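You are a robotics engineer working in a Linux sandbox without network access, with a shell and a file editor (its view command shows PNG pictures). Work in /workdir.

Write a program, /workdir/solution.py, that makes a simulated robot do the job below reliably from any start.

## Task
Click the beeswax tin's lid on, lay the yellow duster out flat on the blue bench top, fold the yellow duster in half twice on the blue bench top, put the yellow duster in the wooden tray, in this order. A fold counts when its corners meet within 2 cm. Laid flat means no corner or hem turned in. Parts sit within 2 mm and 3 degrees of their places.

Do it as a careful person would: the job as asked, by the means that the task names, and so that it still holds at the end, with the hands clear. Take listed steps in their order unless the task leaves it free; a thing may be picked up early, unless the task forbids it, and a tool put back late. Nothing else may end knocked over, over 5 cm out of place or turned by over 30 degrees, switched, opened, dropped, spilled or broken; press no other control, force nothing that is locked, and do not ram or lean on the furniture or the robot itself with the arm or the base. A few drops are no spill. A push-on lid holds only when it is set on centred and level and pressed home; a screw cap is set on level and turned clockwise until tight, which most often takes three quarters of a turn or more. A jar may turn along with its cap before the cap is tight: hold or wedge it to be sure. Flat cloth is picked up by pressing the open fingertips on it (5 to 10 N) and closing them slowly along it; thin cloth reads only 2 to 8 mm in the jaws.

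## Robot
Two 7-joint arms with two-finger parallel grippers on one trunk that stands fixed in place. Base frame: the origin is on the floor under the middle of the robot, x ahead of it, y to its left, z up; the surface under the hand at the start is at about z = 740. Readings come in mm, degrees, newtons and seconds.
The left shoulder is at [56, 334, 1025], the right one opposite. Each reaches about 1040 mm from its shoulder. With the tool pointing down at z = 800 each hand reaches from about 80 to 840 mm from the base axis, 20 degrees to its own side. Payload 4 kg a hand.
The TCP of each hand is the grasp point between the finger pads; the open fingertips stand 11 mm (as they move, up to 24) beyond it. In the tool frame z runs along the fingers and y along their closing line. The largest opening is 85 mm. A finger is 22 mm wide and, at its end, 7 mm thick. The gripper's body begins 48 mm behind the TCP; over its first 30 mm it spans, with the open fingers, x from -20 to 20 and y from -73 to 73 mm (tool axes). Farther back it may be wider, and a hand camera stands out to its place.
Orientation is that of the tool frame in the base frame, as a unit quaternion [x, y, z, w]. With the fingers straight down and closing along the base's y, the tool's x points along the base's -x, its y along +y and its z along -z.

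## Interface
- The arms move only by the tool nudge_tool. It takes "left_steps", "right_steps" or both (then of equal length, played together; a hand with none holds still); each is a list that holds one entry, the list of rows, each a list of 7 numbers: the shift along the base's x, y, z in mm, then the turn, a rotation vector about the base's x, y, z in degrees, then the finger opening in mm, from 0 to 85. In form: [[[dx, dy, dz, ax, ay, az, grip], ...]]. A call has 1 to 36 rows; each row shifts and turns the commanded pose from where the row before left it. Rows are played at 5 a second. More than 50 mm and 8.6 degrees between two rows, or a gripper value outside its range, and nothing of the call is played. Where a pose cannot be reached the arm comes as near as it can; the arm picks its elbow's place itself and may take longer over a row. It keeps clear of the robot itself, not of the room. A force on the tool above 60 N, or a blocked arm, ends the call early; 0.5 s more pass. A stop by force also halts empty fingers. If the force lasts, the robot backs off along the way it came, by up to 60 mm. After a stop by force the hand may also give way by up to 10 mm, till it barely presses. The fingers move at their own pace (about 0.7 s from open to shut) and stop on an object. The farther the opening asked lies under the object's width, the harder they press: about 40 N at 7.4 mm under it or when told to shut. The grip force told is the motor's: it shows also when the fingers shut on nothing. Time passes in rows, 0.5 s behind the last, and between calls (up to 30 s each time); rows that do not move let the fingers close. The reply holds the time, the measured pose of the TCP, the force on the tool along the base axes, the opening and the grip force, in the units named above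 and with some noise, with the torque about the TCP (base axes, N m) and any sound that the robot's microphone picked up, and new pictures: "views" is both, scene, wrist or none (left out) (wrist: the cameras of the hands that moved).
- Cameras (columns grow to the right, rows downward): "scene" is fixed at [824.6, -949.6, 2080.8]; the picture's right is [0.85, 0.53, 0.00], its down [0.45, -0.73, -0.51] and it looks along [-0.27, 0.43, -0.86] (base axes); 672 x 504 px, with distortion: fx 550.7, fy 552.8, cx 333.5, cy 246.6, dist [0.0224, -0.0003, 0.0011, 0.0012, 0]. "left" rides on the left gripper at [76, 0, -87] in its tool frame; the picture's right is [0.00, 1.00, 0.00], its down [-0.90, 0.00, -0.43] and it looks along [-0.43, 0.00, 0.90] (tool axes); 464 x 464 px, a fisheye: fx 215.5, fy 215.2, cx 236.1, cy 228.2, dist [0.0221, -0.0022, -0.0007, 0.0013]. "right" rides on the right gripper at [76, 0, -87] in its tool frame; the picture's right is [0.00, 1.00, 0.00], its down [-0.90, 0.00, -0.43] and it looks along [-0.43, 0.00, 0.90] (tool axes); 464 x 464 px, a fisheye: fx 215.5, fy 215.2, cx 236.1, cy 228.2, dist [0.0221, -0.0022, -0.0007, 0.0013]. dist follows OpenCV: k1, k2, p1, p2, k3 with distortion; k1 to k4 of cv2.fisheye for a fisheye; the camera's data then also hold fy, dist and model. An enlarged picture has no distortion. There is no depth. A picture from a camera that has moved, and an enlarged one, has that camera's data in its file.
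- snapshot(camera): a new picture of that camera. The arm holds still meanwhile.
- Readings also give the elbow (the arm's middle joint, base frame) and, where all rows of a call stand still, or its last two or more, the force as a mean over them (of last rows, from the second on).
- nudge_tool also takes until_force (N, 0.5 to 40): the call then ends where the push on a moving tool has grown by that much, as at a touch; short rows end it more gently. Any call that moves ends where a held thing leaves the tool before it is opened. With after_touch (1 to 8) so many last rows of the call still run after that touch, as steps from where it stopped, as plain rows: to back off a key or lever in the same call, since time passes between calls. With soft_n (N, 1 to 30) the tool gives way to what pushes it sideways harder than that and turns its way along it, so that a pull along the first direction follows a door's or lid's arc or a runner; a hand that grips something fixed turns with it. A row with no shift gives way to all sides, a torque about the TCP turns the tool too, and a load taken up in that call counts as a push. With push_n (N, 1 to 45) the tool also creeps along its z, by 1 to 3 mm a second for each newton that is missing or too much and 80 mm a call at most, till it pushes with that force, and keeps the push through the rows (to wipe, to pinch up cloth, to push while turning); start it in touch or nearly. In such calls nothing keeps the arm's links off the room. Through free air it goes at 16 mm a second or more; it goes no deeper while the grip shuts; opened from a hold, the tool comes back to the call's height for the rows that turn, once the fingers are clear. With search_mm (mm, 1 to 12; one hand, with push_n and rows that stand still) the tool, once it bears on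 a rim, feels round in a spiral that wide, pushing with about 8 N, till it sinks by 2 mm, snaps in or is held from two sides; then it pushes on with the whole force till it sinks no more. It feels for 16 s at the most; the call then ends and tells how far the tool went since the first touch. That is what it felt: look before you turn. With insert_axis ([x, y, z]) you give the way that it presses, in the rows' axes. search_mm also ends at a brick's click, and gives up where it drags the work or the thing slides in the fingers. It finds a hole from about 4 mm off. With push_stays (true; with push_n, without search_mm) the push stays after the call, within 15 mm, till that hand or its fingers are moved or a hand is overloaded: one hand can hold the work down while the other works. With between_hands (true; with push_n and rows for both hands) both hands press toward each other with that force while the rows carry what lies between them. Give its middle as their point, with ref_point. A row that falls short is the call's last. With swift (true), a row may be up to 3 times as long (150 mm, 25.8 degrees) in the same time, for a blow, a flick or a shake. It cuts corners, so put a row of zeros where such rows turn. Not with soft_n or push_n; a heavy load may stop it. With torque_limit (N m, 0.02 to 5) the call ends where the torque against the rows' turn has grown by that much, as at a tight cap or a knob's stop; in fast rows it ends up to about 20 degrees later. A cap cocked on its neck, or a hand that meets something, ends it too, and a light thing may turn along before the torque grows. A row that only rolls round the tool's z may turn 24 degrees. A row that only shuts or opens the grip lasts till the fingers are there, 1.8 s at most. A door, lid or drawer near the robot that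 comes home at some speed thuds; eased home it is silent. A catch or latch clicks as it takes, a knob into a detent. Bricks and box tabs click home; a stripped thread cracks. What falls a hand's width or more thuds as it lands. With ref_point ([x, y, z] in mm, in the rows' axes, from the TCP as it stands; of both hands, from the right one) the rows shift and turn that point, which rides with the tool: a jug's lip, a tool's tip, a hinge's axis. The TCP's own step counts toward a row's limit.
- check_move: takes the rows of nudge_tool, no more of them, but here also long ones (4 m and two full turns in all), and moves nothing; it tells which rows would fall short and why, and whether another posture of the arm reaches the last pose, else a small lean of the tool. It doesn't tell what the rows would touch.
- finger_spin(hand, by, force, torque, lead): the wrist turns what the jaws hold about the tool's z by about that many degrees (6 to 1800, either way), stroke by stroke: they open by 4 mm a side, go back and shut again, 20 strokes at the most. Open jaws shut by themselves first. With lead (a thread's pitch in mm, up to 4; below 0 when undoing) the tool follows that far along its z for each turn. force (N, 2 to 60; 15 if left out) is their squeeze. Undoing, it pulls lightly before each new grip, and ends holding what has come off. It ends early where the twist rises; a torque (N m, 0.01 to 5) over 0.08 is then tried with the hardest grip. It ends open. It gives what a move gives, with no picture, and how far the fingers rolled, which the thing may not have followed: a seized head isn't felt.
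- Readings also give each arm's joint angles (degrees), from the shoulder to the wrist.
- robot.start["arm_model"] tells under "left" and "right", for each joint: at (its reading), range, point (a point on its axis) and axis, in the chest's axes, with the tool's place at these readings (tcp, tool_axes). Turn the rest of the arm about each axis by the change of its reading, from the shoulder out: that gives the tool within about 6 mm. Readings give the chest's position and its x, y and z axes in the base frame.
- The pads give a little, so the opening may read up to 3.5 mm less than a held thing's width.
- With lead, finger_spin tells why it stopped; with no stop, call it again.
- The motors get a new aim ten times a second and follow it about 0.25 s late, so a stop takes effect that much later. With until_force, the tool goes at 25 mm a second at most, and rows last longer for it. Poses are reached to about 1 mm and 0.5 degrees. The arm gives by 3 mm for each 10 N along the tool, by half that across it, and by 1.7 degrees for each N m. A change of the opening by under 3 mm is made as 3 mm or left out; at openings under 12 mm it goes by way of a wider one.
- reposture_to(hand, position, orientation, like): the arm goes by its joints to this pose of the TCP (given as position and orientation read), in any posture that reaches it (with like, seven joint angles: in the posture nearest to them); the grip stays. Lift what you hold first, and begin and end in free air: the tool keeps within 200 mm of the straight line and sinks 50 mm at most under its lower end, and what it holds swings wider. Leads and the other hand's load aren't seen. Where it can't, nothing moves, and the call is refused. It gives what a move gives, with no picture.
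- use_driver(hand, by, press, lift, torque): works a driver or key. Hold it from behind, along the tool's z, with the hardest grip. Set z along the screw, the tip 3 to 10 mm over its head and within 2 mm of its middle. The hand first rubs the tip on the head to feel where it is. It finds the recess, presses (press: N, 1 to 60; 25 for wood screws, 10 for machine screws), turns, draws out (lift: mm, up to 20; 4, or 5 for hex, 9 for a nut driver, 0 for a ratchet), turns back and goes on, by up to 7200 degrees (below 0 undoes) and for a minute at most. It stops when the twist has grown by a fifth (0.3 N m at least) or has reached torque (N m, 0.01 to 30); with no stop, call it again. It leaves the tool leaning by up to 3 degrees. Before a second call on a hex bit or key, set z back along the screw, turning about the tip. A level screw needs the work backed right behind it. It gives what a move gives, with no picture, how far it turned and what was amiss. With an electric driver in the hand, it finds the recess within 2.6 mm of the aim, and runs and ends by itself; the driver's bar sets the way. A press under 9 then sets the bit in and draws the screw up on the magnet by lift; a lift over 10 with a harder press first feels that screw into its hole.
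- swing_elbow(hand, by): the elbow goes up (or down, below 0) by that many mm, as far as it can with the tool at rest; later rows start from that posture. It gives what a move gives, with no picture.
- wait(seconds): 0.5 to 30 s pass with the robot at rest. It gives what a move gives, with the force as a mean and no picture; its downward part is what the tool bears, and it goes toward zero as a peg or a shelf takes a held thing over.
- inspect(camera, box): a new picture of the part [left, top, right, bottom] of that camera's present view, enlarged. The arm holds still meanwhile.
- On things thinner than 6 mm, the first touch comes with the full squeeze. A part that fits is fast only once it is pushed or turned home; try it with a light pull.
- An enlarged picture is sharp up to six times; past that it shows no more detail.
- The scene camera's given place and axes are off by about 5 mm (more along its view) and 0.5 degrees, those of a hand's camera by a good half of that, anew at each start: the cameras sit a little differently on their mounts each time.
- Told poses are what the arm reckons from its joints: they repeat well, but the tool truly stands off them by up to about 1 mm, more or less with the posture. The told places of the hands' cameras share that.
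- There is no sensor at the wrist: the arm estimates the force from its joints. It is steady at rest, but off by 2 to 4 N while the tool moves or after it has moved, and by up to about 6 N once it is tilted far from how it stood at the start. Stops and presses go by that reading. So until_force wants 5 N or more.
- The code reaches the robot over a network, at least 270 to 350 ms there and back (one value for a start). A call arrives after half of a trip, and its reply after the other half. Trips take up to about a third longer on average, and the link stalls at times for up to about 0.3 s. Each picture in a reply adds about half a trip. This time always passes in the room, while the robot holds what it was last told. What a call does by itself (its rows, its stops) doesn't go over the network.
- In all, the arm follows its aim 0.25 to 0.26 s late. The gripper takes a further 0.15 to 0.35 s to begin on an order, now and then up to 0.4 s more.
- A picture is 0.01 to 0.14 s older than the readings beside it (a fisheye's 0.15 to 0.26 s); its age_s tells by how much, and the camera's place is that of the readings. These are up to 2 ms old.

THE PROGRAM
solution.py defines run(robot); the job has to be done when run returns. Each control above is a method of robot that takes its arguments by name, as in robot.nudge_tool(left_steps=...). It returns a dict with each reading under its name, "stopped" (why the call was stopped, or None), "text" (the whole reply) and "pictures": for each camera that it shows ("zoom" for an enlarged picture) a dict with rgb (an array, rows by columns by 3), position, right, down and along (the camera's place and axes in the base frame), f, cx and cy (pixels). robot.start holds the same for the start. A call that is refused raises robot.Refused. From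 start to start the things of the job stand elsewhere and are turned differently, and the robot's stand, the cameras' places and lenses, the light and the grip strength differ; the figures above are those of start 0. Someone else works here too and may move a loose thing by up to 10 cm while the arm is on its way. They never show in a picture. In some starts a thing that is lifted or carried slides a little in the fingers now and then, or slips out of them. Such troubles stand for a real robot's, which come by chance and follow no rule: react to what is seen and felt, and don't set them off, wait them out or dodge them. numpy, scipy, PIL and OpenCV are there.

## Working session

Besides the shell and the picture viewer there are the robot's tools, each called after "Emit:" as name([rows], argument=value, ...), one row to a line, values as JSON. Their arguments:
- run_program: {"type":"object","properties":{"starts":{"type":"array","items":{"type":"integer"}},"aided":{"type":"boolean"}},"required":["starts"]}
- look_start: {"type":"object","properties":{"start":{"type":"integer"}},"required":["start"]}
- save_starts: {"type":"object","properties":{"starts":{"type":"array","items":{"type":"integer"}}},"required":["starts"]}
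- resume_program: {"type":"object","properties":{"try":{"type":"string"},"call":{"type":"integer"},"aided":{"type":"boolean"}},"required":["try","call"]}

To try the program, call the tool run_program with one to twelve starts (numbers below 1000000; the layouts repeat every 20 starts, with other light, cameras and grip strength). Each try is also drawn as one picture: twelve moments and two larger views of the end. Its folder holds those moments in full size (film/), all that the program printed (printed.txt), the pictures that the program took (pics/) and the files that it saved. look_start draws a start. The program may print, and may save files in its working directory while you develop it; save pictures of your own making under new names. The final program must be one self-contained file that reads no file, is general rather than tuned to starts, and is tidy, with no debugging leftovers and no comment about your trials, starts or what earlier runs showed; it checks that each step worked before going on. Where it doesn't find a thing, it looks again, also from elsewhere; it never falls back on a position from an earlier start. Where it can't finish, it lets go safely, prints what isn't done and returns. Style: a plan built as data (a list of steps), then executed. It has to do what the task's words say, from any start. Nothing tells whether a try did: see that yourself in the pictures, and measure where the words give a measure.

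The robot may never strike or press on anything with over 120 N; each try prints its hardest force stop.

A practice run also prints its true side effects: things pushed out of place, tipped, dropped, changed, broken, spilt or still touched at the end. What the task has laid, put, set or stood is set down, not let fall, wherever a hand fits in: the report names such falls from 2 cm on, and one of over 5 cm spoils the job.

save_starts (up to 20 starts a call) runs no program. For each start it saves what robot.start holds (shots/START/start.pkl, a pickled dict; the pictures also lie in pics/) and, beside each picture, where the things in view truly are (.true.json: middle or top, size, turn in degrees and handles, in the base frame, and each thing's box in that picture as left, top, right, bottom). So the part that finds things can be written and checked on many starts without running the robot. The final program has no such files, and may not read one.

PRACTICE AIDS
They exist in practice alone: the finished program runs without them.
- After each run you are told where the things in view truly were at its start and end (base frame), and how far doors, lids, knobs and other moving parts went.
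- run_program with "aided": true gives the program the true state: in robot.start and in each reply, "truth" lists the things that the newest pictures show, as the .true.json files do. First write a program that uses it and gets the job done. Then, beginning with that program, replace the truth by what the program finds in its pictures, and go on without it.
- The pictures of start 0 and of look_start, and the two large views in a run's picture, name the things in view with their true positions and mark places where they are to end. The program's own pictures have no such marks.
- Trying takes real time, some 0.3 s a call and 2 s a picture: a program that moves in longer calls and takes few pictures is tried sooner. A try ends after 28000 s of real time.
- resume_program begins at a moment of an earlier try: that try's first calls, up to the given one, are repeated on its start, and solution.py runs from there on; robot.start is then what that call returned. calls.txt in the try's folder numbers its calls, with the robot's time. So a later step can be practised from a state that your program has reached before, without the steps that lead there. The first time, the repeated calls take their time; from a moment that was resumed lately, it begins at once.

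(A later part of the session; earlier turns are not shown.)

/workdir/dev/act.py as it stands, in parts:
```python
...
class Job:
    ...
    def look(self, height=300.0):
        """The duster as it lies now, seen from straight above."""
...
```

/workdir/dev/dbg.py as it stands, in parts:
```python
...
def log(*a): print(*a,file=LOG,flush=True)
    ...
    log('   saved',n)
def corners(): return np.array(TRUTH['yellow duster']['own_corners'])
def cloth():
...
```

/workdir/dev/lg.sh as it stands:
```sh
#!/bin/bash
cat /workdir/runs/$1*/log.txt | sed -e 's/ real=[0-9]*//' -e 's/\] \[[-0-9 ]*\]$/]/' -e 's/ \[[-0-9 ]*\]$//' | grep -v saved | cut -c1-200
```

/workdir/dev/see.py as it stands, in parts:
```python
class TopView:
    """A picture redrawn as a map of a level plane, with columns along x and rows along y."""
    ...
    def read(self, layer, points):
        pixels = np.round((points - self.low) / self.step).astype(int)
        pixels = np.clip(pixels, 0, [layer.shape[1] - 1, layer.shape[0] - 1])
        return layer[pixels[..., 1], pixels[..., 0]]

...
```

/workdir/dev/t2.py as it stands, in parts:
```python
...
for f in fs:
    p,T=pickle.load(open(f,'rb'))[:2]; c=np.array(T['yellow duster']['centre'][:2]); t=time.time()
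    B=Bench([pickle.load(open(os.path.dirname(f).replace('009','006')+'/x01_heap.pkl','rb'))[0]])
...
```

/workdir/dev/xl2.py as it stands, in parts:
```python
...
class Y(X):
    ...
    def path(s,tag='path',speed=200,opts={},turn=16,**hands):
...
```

View /workdir/dev/s.png

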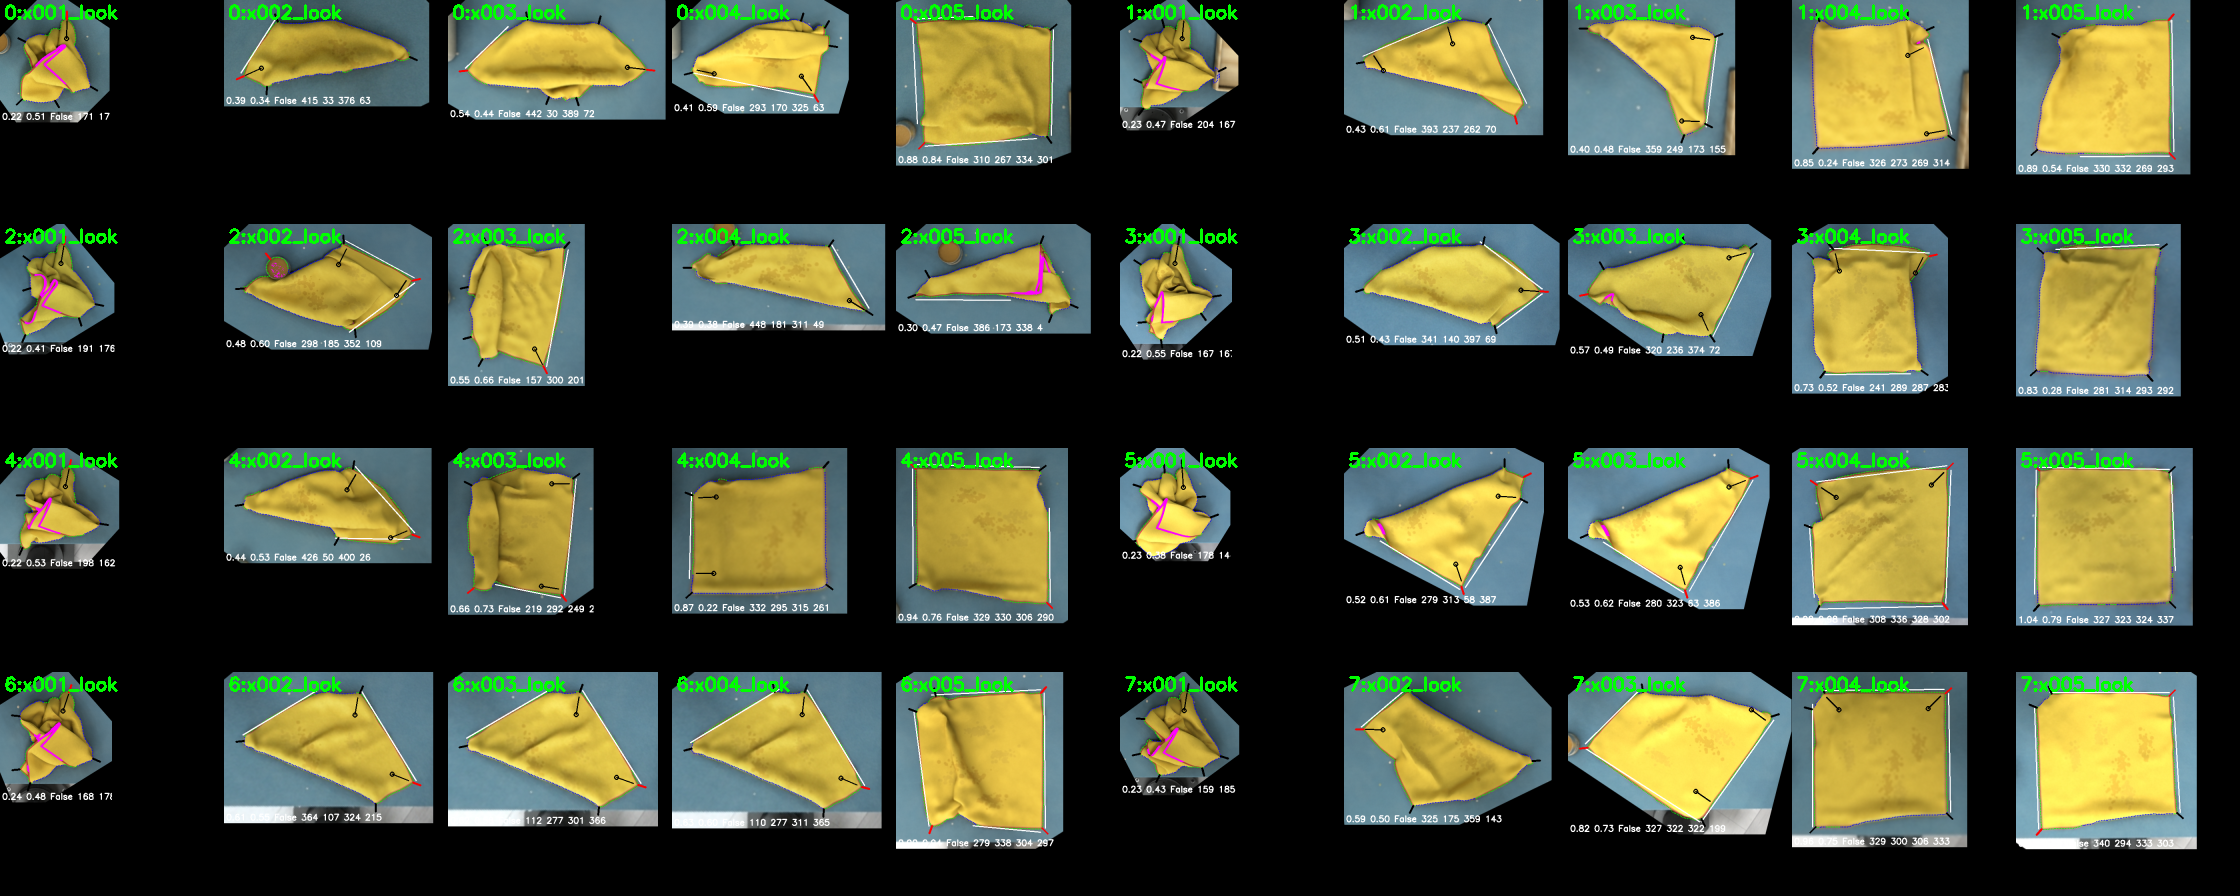

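```bash
cd /workdir/dev; cat > looks.py <<'E'
# looks.py RUN cols size start:index ...   raw top views with true corners
import pickle,glob,sys,os
exec(open('core.py').read()+open('see.py').read())
run,cols,size=sys.argv[1],int(sys.argv[2]),int(sys.argv[3]); ims=[]
for a in sys.argv[4:]:
    s,i=a.split(':'); fs=sorted(glob.glob(f'../runs/{run}_start{s}/x*look.pkl'))
    for f in (fs if i=='' else [fs[int(k)] for k in i.split(',')]):
        p,T=pickle.load(open(f,'rb'))[:2]; t=T['yellow duster']; C=np.array(t['own_corners']); c=np.array(t['centre'][:2]); H=int(os.environ.get('H',230))
        v=TopView(p,c-H,c+H,2*H/size); im=np.ascontiguousarray(v.rgb.transpose(1,0,2)[::-1,::-1])[:size,:size].copy()
        for k,q in enumerate(C):
            u=tuple(int(x) for x in ((c+H-q[:2])/(2*H/size))[::-1]); cv2.circle(im,u,5,(0,0,255),1); cv2.putText(im,f'{k}:{q[2]-740:.0f}',(u[0]+6,u[1]),0,0.45,(0,0,255),1)
        cv2.putText(im,f"{s}:{os.path.basename(f)[1:4]} open {t['lies_open']}",(4,16),0,0.55,(255,255,255),2); ims.append(im)
while len(ims)%cols: ims.append(ims[0]*0)
cv2.imwrite('s.png',np.vstack([np.hstack(ims[i:i+cols]) for i in range(0,len(ims),cols)])[...,::-1])
E
rm s.png; python3 looks.py 012 4 440 1:3,4 3:3,4 4:3,4 7:3,4 5:3,4 0:4 6:4
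```

```text
(no output)
```

View /workdir/dev/s.png

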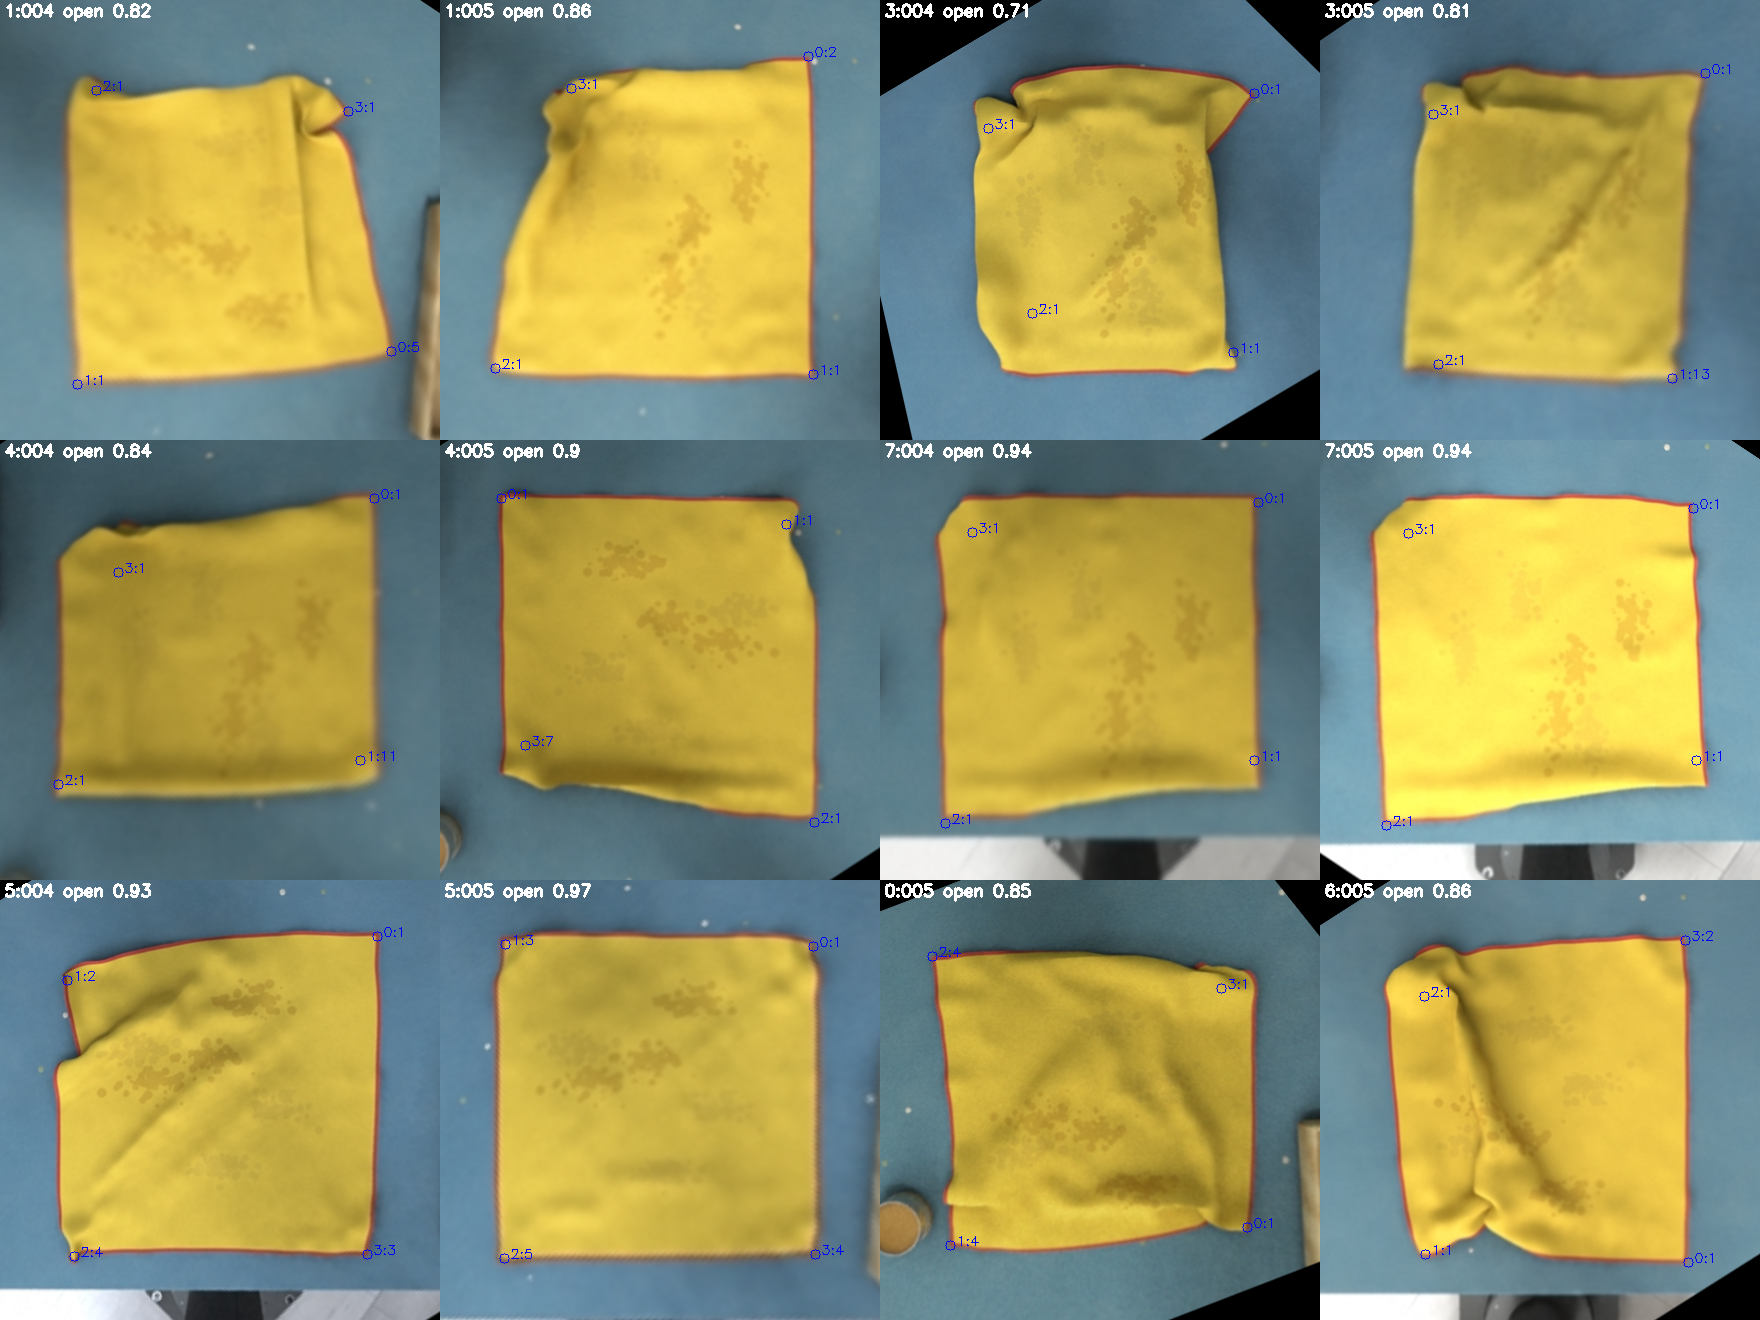

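```bash
cd /workdir/dev; for s in 5 6 7 2; do echo == $s; ./lg.sh 012_start$s | grep -B10 SETBACK | grep -E 'pinch|CARRY|>' | cut -c1-190; done; python3 - <<'E'
import re,glob
G=[]
for d in sorted(glob.glob('/workdir/runs/012_start*')):
    L=open(d+'/log.txt').read().split('CARRY')[1:]
    o=[]
    for b in L:
        hs=[h[0] for h in ('left','right') if h+' bite' in b.split('\n')[0]]; ls=[l for l in b.split('\n') if l.startswith('[pinch]')]; fo=[l for l in b.split('\n') if l.startswith('[follow]')]
        g=lambda l,h:re.search(h+r':\[[^\]]*\] F\[[^\]]*\] g([-\d./]+)',l).group(1)
        o.append(' '.join(h+':'+'>'.join(g(l,h) for l in ls[2:3]+ls[4:]+fo[-1:]) for h in hs))
    print(d[-1],' | '.join(o))
E
```

```text
== 5
   CARRY left bite [469.5  28.2] az 18 yaw -72 lean [ 0. -0.] -> [410.   88.3 745. ] yaw -130; right bite [639.9 -77.7] az 85 yaw -5 lean [ 0. -0.] -> [ 410.  -108.3  745. ] yaw -63;
[pinch] t=60.8 #22 l:[448.4, 20.4, 766.0] F[0.2, 0.6, 0.7] g44.5/0.2 r:[636.9, -100.4, 766.4] F[1.0, 0.9, 0.7] g43.9/0.0
[pinch] t=62.8 #23 l:[449.1, 20.3, 763.6] F[-0.8, 2.4, 8.0] g44.9/1.4 r:[637.5, -100.3, 763.5] F[-0.9, -0.5, 8.2] g44.5/1.3
[pinch] t=65.8 #24 l:[469.8, 25.3, 766.0] F[-0.7, -0.9, 9.8] g1.7/29.5 r:[640.1, -77.2, 766.1] F[0.4, 3.5, 8.9] g2.7/12.5
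SETBACK the pinch did not take the cloth
== 6
   CARRY left bite [608.4 -52.2] az 171 yaw -99 lean [-0. -0.] -> [710.   75.1 745. ] yaw -41; right bite [ 460.7 -144.5] az 70 yaw -20 lean [ 0. -0.] -> [710.  -95.1 745. ] yaw 38;
[pinch] t=54.5 #20 l:[629.6, -56.2, 765.6] F[-0.2, 1.0, -0.5] g44.3/0.1 r:[452.4, -166.3, 766.3] F[-0.6, 2.4, -0.1] g44.3/0.0
[pinch] t=56.4 #21 l:[630.8, -57.0, 763.1] F[-1.9, 2.3, 8.3] g44.6/1.9 r:[452.3, -165.7, 763.2] F[-1.7, 2.9, 7.8] g44.6/0.8
[pinch] t=58.3 #22 l:[611.0, -54.5, 765.6] F[1.1, 0.7, 9.9] g6.1/2.4 r:[461.1, -145.6, 765.4] F[-1.4, -0.6, 8.0] g2.5/17.2
[pinch] t=60.1 #23 l:[609.5, -54.4, 765.8] F[-0.1, 0.9, 1.9] g3.6/0.1 r:[461.1, -145.6, 765.4] F[-1.7, -0.6, 8.8] g2.5/17.4
[pinch] t=61.8 #24 l:[610.3, -54.7, 765.6] F[1.4, 0.7, 1.3] g0.0/33.0 r:[461.1, -145.6, 765.4] F[-1.6, -0.6, 8.8] g2.5/18.0
SETBACK the pinch did not take the cloth
   CARRY left bite [618.7 -44.9] az 171 yaw -99 lean [-0. -0.] -> [710.   81.3 745. ] yaw -42; right bite [ 461.7 -146. ] az 70 yaw -20 lean [ 0. -0.] -> [ 710.  -101.3  745. ] yaw 38;
[pinch] t=76.0 #32 l:[641.1, -48.5, 766.0] F[0.3, 1.8, 0.1] g44.3/0.1 r:[454.1, -167.3, 765.7] F[0.1, 1.5, -0.4] g44.3/0.1
[pinch] t=77.9 #33 l:[642.7, -49.0, 763.2] F[-0.9, 2.4, 6.9] g44.6/1.7 r:[454.5, -166.6, 763.1] F[-1.9, 0.9, 8.6] g44.6/2.0
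[pinch] t=80.4 #34 l:[622.8, -46.8, 766.3] F[2.4, 0.9, 9.2] g1.1/39.9 r:[463.5, -146.8, 765.4] F[0.1, -0.9, 7.6] g6.5/1.9
[pinch] t=82.5 #35 l:[622.8, -46.8, 766.3] F[2.0, 1.0, 9.5] g1.1/39.7 r:[463.4, -146.1, 766.0] F[-0.1, 0.9, -1.9] g2.5/34.4
[pinch] t=83.7 #36 l:[622.8, -46.8, 766.3] F[2.1, 1.1, 9.5] g1.1/39.2 r:[463.3, -146.2, 765.7] F[-0.5, 0.9, 0.0] g2.5/31.1
SETBACK the pinch did not take the cloth
== 7
   CARRY left bite [648.7 125.5] az -135 yaw -45 lean [ 0. -0.] -> [690.   99.2 745. ] yaw -46; right bite [651.8 -96.9] az 135 yaw 45 lean [0. 0.] -> [ 690.  -119.2  745. ] yaw 44;
[pinch] t=113.5 #48 l:[664.6, 141.3, 765.9] F[-0.5, -2.0, 1.2] g44.4/0.0 r:[667.3, -112.6, 765.5] F[-0.1, 0.0, -0.2] g44.1/0.0
[pinch] t=115.3 #49 l:[665.7, 141.0, 763.2] F[-2.1, -1.7, 8.5] g45.3/1.4 r:[668.6, -112.0, 762.8] F[-1.6, -1.9, 7.8] g44.7/0.8
[pinch] t=117.2 #50 l:[651.7, 126.0, 765.5] F[1.3, -0.9, 8.3] g2.7/7.6 r:[655.0, -97.0, 765.2] F[0.5, -0.5, 9.3] g2.1/2.4
[pinch] t=119.2 #51 l:[651.7, 126.0, 765.8] F[-0.1, -1.0, 2.1] g3.6/0.8 r:[655.1, -97.0, 765.6] F[-0.5, -0.6, 1.5] g3.6/0.1
[pinch] t=120.7 #52 l:[651.8, 126.1, 765.7] F[0.2, -0.6, 2.5] g2.4/20.6 r:[655.0, -96.8, 765.4] F[-0.9, -0.2, 1.3] g0.0/17.4
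SETBACK the pinch did not take the cloth
== 2
[pinch] t=52.9 #20 l:[645.4, -20.9, 766.2] F[3.0, 13.5, 3.0] g44.1/0.0 r:[561.2, -185.4, 763.4] F[-4.0, -14.2, 1.9] g44.7/0.1
[pinch] t=55.4 #21 l:[646.0, -20.8, 764.7] F[2.6, 14.4, 7.0] g44.1/0.0 r:[562.8, -185.3, 762.8] F[-1.4, -14.5, 9.6] g45.2/1.3
[pinch] t=58.0 #22 l:[628.1, -10.3, 767.4] F[4.3, 15.5, 9.1] g10.4/25.3 r:[544.2, -174.1, 765.3] F[-1.4, -15.1, 7.9] g2.9/7.2
[pinch] t=59.5 #23 l:[628.2, -10.3, 767.3] F[4.0, 16.9, 10.8] g10.4/25.1 r:[544.1, -174.0, 765.3] F[-3.1, -15.4, 7.9] g3.5/0.1
[pinch] t=61.1 #24 l:[628.1, -10.4, 767.3] F[4.7, 18.8, 10.1] g10.4/25.3 r:[544.2, -174.3, 765.2] F[-4.2, -16.7, 9.2] g2.3/27.9
     > left hand out of reach, approached as far as the arm can: row 2 (row 2: joint 4 at its end (1 is at the shoulder); short by 13.0 mm and 0.0 degrees)
0 r:2.4/39.9>2.4/39.3 | l:2.4/25.2>2.4/39.9 | r:2.4/39.5>2.4/39.8 | l:2.8/5.2>2.4/39.6>2.4/39.7 r:2.8/4.0>2.0/39.9>1.5/40.2
1 r:3.5/12.4>3.8/14.4 | l:10.2/38.5>3.2/7.2 r:4.5/42.7>3.8/43.4 | l:6.4/16.1>2.6/43.1 r:2.6/23.2>1.9/42.9 | l:2.6/33.2>2.6/40.9 r:2.6/42.7>2.6/43.0
2 r:2.9/27.9>2.9/27.9 | l:10.4/25.3>10.4/25.3>4.1/6.8 r:2.9/7.2>2.3/27.9>2.3/27.5 | r:2.0/27.9>2.0/27.8 | r:6.7/24.3>2.3/11.8
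3 r:10.8/25.3>3.7/6.2 | r:2.3/26.1>2.3/26.2 | l:3.2/9.4>2.3/26.1>2.3/25.4 r:4.4/8.3>4.4/6.7>3.9/6.3 | l:3.9/5.9>3.2/25.8>3.2/25.6 r:3.2/4.4>2.3/25.4>2.3/25.8
4 r:2.8/36.8>2.8/37.1 | l:3.6/12.2>3.6/12.6 r:3.1/12.3>2.8/10.9 | l:7.6/20.3>2.5/36.9 r:2.5/23.6>2.5/34.9 | l:2.8/11.8>2.0/37.4>2.5/36.6 r:4.5/7.6>2.0/36.6>2.0/37.7
5 r:3.7/2.2>2.7/34.8>2.7/34.9 | l:1.7/29.5 r:2.7/12.5 | l:2.0/21.4>2.0/21.5>2.0/21.0 r:3.1/6.5>2.4/35.2>2.4/34.5 | l:8.8/2.6>2.4/34.5>2.4/35.0 r:2.4/28.6>2.0/34.8>2.0/34.7
6 r:2.9/40.8>2.9/40.8 | l:6.1/2.4>0.0/33.0 r:2.5/17.2>2.5/18.0 | l:1.1/39.9>1.1/39.2 r:6.5/1.9>2.5/31.1 | l:2.2/40.8>2.2/41.0>2.2/40.9 r:5.8/1.9>2.5/40.7>2.5/40.7
7 r:3.3/15.7>3.3/20.8 | l:2.7/10.2>2.7/20.7>2.4/21.0 | l:4.8/7.3>2.4/9.1>2.7/9.1 r:2.7/9.2>2.4/20.7>2.4/21.2 | l:2.7/7.6>2.4/20.6 r:2.1/2.4>0.0/17.4
```

```bash
cd /workdir/dev; wc -l *.py; cat core.py
```

```text
  278 act.py
   12 brief.py
   19 colors.py
  209 core.py
   46 dbg.py
   12 draw.py
   28 e1.py
   15 e2.py
   20 e3.py
   35 e4.py
   29 e5.py
   24 e6.py
   17 e7.py
    7 e8.py
   14 heaps.py
   18 kin.py
   14 looks.py
    9 multi.py
  168 see.py
   14 sheet.py
    9 show.py
   11 t1.py
   13 t2.py
   26 x6.py
   72 xl2.py
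   72 xlib.py
 1191 total
"""Close the beeswax tin, lay the duster flat, fold it twice and put it in the tray.

Lengths are in mm and angles in degrees, in the robot's base frame.
"""
import itertools
from collections import namedtuple

import cv2
import numpy as np
from scipy import ndimage
from scipy.spatial.transform import Rotation

HANDS = ("left", "right")
SIDE = {"left": 1, "right": -1}
SHOULDER = {"left": np.array([60.0, 330.0, 1025.0]), "right": np.array([60.0, -330.0, 1025.0])}
UP = np.array([0.0, 0.0, 1.0])
FINGER = 23.0           # from the TCP to the ends of the shut fingers
WRIST = 333.0           # from there back to the wrist
REACH = (285.0, 705.0)  # comfortable distances of the wrist from its shoulder
CAMERA = np.array([76.0, 0.0, -110.0])  # hand camera from the fingertips, in tool axes
BENCH = 740.0           # height of the bench top
BENCH_DEPTH = 570.0     # how far back from its front edge it may be used
DUSTER = 332.0          # length of the duster's side
HEM_TINT = np.array([0.82, 0.35, 0.88])  # colour of its hem, as shares of its yellow


class Setback(Exception):
    """An attempt went wrong in a way that a fresh look and another try may mend."""


# ---------------------------------------------------------------- geometry

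def norm(v):
    return np.linalg.norm(v, axis=-1)


def unit(v):
    return np.asarray(v, float) / max(norm(v), 1e-9)


def heading(angle):
    return np.array([np.cos(np.radians(angle)), np.sin(np.radians(angle))])


def azimuth(v):
    return float(np.degrees(np.arctan2(v[1], v[0])))


def wrap(angle):
    return (angle + 180.0) % 360.0 - 180.0


def across(v):
    """The vector turned a quarter turn to the left."""
    return np.array([-v[1], v[0]])


def above(xy, height):
    return np.array([xy[0], xy[1], BENCH + height])


class Pose(namedtuple("Pose", "tip yaw lean")):
    """A hand's pose: where its fingertips are, the azimuth of its camera's side,
    and the level vector (in degrees) by which its fingers lean off straight down."""

    def rotation(self):
        tilt = Rotation.from_rotvec([self.lean[1], -self.lean[0], 0.0], degrees=True)
        return tilt * Rotation.from_euler("xz", [180.0, self.yaw], degrees=True)

    def tcp(self):
        return self.tip - self.rotation().apply([0.0, 0.0, FINGER])

    def shifted(self, by):
        return Pose(self.tip + by, self.yaw, self.lean)

    def towards(self, other, share):
        return Pose(*(a + (b - a) * share for a, b in zip(self, other)))


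def outward(hand, point):
    """Azimuth from the shoulder to a point; the wrist's roll is centred with the camera on this side."""
    return azimuth(point[:2] - SHOULDER[hand][:2])


def overreach(hand, tip, lean):
    angle = np.radians(norm(lean))
    wrist = tip - WRIST * np.r_[np.sin(angle) * unit(lean), -np.cos(angle)]
    distance = norm(wrist - SHOULDER[hand])
    return max(distance - REACH[1], REACH[0] - distance, 0.0)


def free_pose(hand, tip, yaw, least=0.0):
    """The most upright pose that reaches a point with ease, leaning along the arm."""
    way = heading(outward(hand, tip))
    least = max(least, (tip[2] - 1030.0) / 4.5)
    leans = sorted(np.arange(least if least > 0 else -25.0, 66.0), key=abs)
    return Pose(tip, yaw, way * min(leans, key=lambda a: overreach(hand, tip, way * a)))


def level_pose(hand, tip, yaw):
    """The most upright pose that reaches a point with both fingertips equally high, or None."""
    for angle in sorted(range(-24, 25, 2), key=abs):
        if overreach(hand, tip, heading(yaw) * angle) == 0:
            return Pose(tip, yaw, heading(yaw) * angle)
    return None


def yaw_for(hand, point, closing, then=0.0):
    """The yaw that closes the jaws along a direction and leaves room to turn on by `then`."""
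    centre = outward(hand, point) - then / 2
    return centre + (azimuth(closing) - centre) % 180.0 - 90.0


# ---------------------------------------------------------------- moving

class Arms:
    """The robot's two arms, moved through lists of poses."""

    def __init__(self, robot):
        self.robot = robot
        self.state = dict(robot.start)
        self.opening = {hand: 85.0 for hand in HANDS}

    def call(self, control, **arguments):
        reply = getattr(self.robot, control)(**arguments)
        self.state.update(reply)
        return reply

    def gap(self, hand):
        return self.state[hand + "_finger_gap"]

    def pose(self, hand):
        rotation = Rotation.from_quat(self.state[hand + "_orientation"])
        along = rotation.apply(UP)
        tip = np.array(self.state[hand + "_position"]) + FINGER * along
        lean = unit(along[:2]) * np.degrees(np.arccos(np.clip(-along[2], -1, 1)))
        yaw = azimuth((rotation * Pose(tip, 0.0, lean).rotation().inv()).apply([1.0, 0.0, 0.0]))
        centre = outward(hand, tip)
        return Pose(tip, centre + wrap(yaw - centre), lean)

    def rows(self, paths, speed, turn, tilting=8.0):
        """Rows that lead each hand through its poses, the hands keeping in step."""
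        now = {hand: self.pose(hand) for hand in paths}
        rows = {hand: [] for hand in paths}
        legs = [dict(zip(paths, poses)) for poses in zip(*paths.values())]
        for leg, pace in zip(legs, np.broadcast_to(speed, len(legs))):
            count = 1
            for hand, goal in leg.items():
                tilt = norm(goal.lean - now[hand].lean)
                swing = np.hypot(goal.yaw - now[hand].yaw, tilt)
                count = max(count, 5 * norm(goal.tip - now[hand].tip) / pace, swing / turn, tilt / tilting)
            shares = np.linspace(0, 1, int(np.ceil(count)) + 1)
            for hand, goal in leg.items():
                poses = [now[hand].towards(goal, share) for share in shares]
                for a, b in zip(poses, poses[1:]):
                    spin = (b.rotation() * a.rotation().inv()).as_rotvec(degrees=True)
                    rows[hand].append([*(b.tcp() - a.tcp()), *spin, self.opening[hand]])
                now[hand] = goal
        return rows

    @staticmethod
    def steps(rows, part=slice(None)):
        return {hand + "_steps": [np.round(own[part], 3).tolist()] for hand, own in rows.items()}

    def play(self, rows, **options):
        every = np.concatenate(list(rows.values()))
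        if norm(every[:, :3]).max() > 49.5 or norm(every[:, 3:6]).max() > 8.5:
            options["swift"] = True
        for first in range(0, len(every) // len(rows), 36):
            reply = self.call("nudge_tool", **self.steps(rows, slice(first, first + 36)), **options)
            if reply["stopped"]:
                break
        return reply

    def move(self, paths, speed=200.0, turn=8.0):
        """Move through free air; a move that is cut short is a setback."""
        reply = self.play(self.rows(paths, speed, turn))
        miss = max(norm(self.pose(hand).tip - path[-1].tip) for hand, path in paths.items())
        if reply["stopped"] or miss > 20:
            raise Setback(reply["stopped"] or "an arm fell short of its goal")

    def can_move(self, paths):
        reply = self.call("check_move", **self.steps(self.rows(paths, 2000.0, 60.0, 60.0)))
        return "short" not in reply["text"]

    def stay(self, hands, count=1, opening=None, **options):
        """Rows that stand still, to press or to work the fingers."""
        if opening is not None:
            self.opening.update(dict.fromkeys(hands, opening))
        return self.play({hand: [[0.0] * 6 + [self.opening[hand]]] * count for hand in hands}, **options)


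# ---------------------------------------------------------------- cameras

def project(picture, points):
    """Pixel coordinates of points in the base frame."""
    axes = np.array([picture["right"], picture["down"], picture["along"]])
    local = (points - np.asarray(picture["position"])) @ axes.T
    k = picture.get("dist")
    if picture.get("model") == "fisheye":
        radius = norm(local[..., :2]) + 1e-9
        angle = np.arctan2(radius, local[..., 2])
        scale = angle * np.polyval([k[3], k[2], k[1], k[0], 1.0], angle ** 2) / radius
    else:
        scale = 1.0 / np.maximum(local[..., 2], 1e-3)
        if picture.get("model") == "radial":
            scale = scale * np.polyval([k[1], k[0], 1.0], (norm(local[..., :2]) * scale) ** 2)
    focal = [picture["f"], picture.get("fy", picture["f"])]
    return local[..., :2] * scale[..., None] * focal + [picture["cx"], picture["cy"]]
```

```bash
cd /workdir/dev; cat see.py
```

```text
class TopView:
    """A picture redrawn as a map of a level plane, with columns along x and rows along y."""

    def __init__(self, picture, low, high, step=1.0, height=0.0):
        self.low, self.step = np.asarray(low, float), step
        x, y = np.meshgrid(*(np.arange(a, b, step) for a, b in zip(low, high)))
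        points = np.dstack([x, y, np.full(x.shape, BENCH + height)])
        pixels = project(picture, points).astype(np.float32)
        rows, columns = picture["rgb"].shape[:2]
        self.points = points[..., :2]
        self.seen = np.all((pixels > 1) & (pixels < [columns - 2, rows - 2]), axis=-1)
        if picture.get("model") == "fisheye":
            from_middle = pixels - [picture["cx"], picture["cy"]]
            self.seen &= (norm(from_middle) < 215) & (from_middle[..., 1] < 24)
        self.rgb = cv2.remap(cv2.GaussianBlur(picture["rgb"], (0, 0), 0.5), pixels, None, cv2.INTER_LINEAR)
        hue, saturation, value = cv2.split(cv2.cvtColor(self.rgb, cv2.COLOR_RGB2HSV))
        self.blue = (hue > 82) & (hue < 118) & (saturation > 35) & (value > 25)
        self.yellow = (hue > 13) & (hue < 38) & (saturation > 125) & (value > 40)

    def place(self, pixels):
        return self.low + self.step * np.asarray(pixels, float)

    def read(self, layer, points):
        pixels = np.round((points - self.low) / self.step).astype(int)
        pixels = np.clip(pixels, 0, [layer.shape[1] - 1, layer.shape[0] - 1])
        return layer[pixels[..., 1], pixels[..., 0]]

    def depth(self, mask):
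        """How far each place lies inside a mask."""
        return cv2.distanceTransform(mask.astype(np.uint8), cv2.DIST_L2, 5) * self.step

    def grown(self, mask, by):
        return self.depth(~mask) <= by if by > 0 else self.depth(mask) > -by

    def cloth(self, bench):
        """Masks of the duster (the largest yellow patch on the bench, with its hem) and of its red hem."""
        solid = self.grown(self.grown(self.yellow & bench.covers(self.points, 25), -3), 3)
        body = largest(self.grown(solid, 7)) & solid
        around = self.grown(body, 60) & self.blue
        if not body.any() or not around.any():
            return body, body
        yellow, blue = np.median(self.rgb[body], axis=0), np.median(self.rgb[around], axis=0)
        shares = self.rgb @ np.linalg.pinv([yellow, blue, yellow * HEM_TINT])
        shares /= np.maximum(shares.sum(axis=-1, keepdims=True), 0.2)
        mask = filled(largest(self.grown(body, 11) & (shares[..., 1] < 0.5) & (shares[..., 0] + shares[..., 2] > 0.3)))
        return mask, mask & (shares[..., 2] > 0.3)


def largest(mask):
    count, labels, stats, _ = cv2.connectedComponentsWithStats(mask.astype(np.uint8))
    return labels == 1 + np.argmax(stats[1:, cv2.CC_STAT_AREA]) if count > 1 else mask


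def contours(mask):
    found, _ = cv2.findContours(mask.astype(np.uint8), cv2.RETR_EXTERNAL, cv2.CHAIN_APPROX_NONE)
    return [contour[:, 0] for contour in found]


def filled(mask):
    return cv2.fillPoly(np.zeros(mask.shape, np.uint8), contours(mask), 1) > 0 if mask.any() else mask


class Duster:
    """The duster as one view from above shows it. Its outline runs anticlockwise."""

    SPACING = 4.0

    def __init__(self, view, bench):
        self.view = view
        self.mask, red = view.cloth(bench)
        self.area = self.mask.sum() * view.step ** 2
        if self.area < 8000:
            raise Setback("the duster is not in view")
        self.centre = view.points[self.mask].mean(axis=0)
        contour = ndimage.gaussian_filter1d(view.place(contours(self.mask)[0][::-1]), 1.5, axis=0, mode="wrap")
        travel = np.r_[0, np.cumsum(norm(np.diff(contour, axis=0)))]
        self.outline = contour[np.searchsorted(travel, np.arange(0, travel[-1], self.SPACING))]
        self.hemmed = ndimage.median_filter(view.read(view.grown(red, 4.5), self.outline), 5, mode="wrap")
        self.inner_hem = red & view.grown(self.mask, -11)
        self.from_inner_hem = view.depth(~self.inner_hem)

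    def stretch(self, first, count):
        return (first + np.arange(count)) % len(self.outline)

    def angles(self, reach):
        """The inner angle at each point of the outline, and the direction that halves it."""
        ahead, behind = (np.roll(self.outline, shift, axis=0) - self.outline for shift in (-reach, reach))
        ahead, behind = (np.degrees(np.arctan2(way[:, 1], way[:, 0])) for way in (ahead, behind))
        inner = (behind - ahead) % 360
        return inner, ahead + inner / 2

    def hems(self, shortest):
        """Lengths of hem on the outline that turn no corner, as lists of points, the longest first."""
        smooth = self.hemmed & (abs(self.angles(5)[0] - 180) < 38)
        start = int(np.argmin(smooth))
        labels, count = ndimage.label(np.roll(smooth, -start))
        runs = []
        for label in range(1, count + 1):
            places = np.flatnonzero(labels == label)
            run = self.outline[self.stretch(start + places[0] - 3, len(places) + 6)]
            while len(run) > 12 and bow(run) > 0.11:
                run = min(run[2:], run[:-2], key=bow)
            if norm(run[-1] - run[0]) >= shortest:
                runs.append(run)
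        return sorted(runs, key=len, reverse=True)

    def tips(self):
        """The outline's points that stick out: place, way inward, and whether each is a hemmed corner."""
        angles, halfway = self.angles(9)
        sharpest = (angles == ndimage.minimum_filter1d(angles, 13, mode="wrap")) & (angles < 150)
        return [(self.outline[i], heading(halfway[i]),
                 bool(self.hemmed[self.stretch(i - 9, 19)].all() and 65 < angles[i] < 115))
                for i in np.flatnonzero(sharpest)]

    def corners(self):
        """The four corners of the rectangle that the outline comes nearest to, anticlockwise."""
        box = cv2.boxPoints(cv2.minAreaRect(self.outline.astype(np.float32)))
        box = box[np.argsort([azimuth(corner - self.centre) for corner in box])]
        return np.array([self.outline[np.argmax(self.outline @ unit(unit(corner - box[i - 1]) + unit(corner - box[i - 3])))]
                         for i, corner in enumerate(box)])

    def lies_flat(self):
        corners = self.corners()
        sides = norm(corners - np.roll(corners, 1, axis=0))
        diagonals = norm(corners[:2] - corners[2:])
        return (sides.min() > 0.94 * DUSTER and diagonals.min() > 0.955 * DUSTER * 2 ** 0.5
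                and self.area > 0.94 * DUSTER ** 2 and self.hemmed.mean() > 0.96
                and self.inner_hem.sum() * self.view.step ** 2 < 25)


def bow(points):
    """How far a line of points strays from its chord, as a share of the chord."""
    chord = points[-1] - points[0]
    return np.abs((points - points[0]) @ across(chord)).max() / max(chord @ chord, 1.0)


class Bench:
    """A map of where the bench top is bare, kept up from every picture of the hand cameras."""

    LOW, HIGH, STEP = (150.0, -800.0), (1110.0, 800.0), 4.0

    def __init__(self, pictures):
        views = [TopView(picture, self.LOW, self.HIGH, self.STEP) for picture in pictures]
        top = largest(np.any([view.blue & view.seen for view in views], axis=0))
        if top.sum() * self.STEP ** 2 < 150000:
            raise Setback("the bench top is not in view")
        x, y = views[0].points[..., 0], views[0].points[..., 1]
        self.front = float(np.percentile(x[0, top.argmax(axis=1)][top.sum(axis=1) > 20], 20))
        self.ends = np.percentile(y[top & (x < self.front + 300)], [0.2, 99.8])
        self.bare = abs(y) < 300
        for picture in pictures:
            self.update(picture)

    def update(self, picture):
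        view = self.view = TopView(picture, self.LOW, self.HIGH, self.STEP)
        cloth = view.cloth(self)[0]
        fresh = view.seen & ~view.grown(cloth, 8) if cloth.sum() * self.STEP ** 2 > 8000 else view.seen
        self.bare[fresh] = view.grown(view.grown(view.blue, 8), -8)[fresh]
        self.room = view.depth(self.bare & self.covers(view.points))

    def covers(self, points, overhang=0.0):
        x, y = points[..., 0], points[..., 1]
        return (x > self.front - overhang) & (x < self.front + BENCH_DEPTH) & (y > self.ends[0]) & (y < self.ends[1])

    def clearance(self, points):
        return self.view.read(self.room, points)
```

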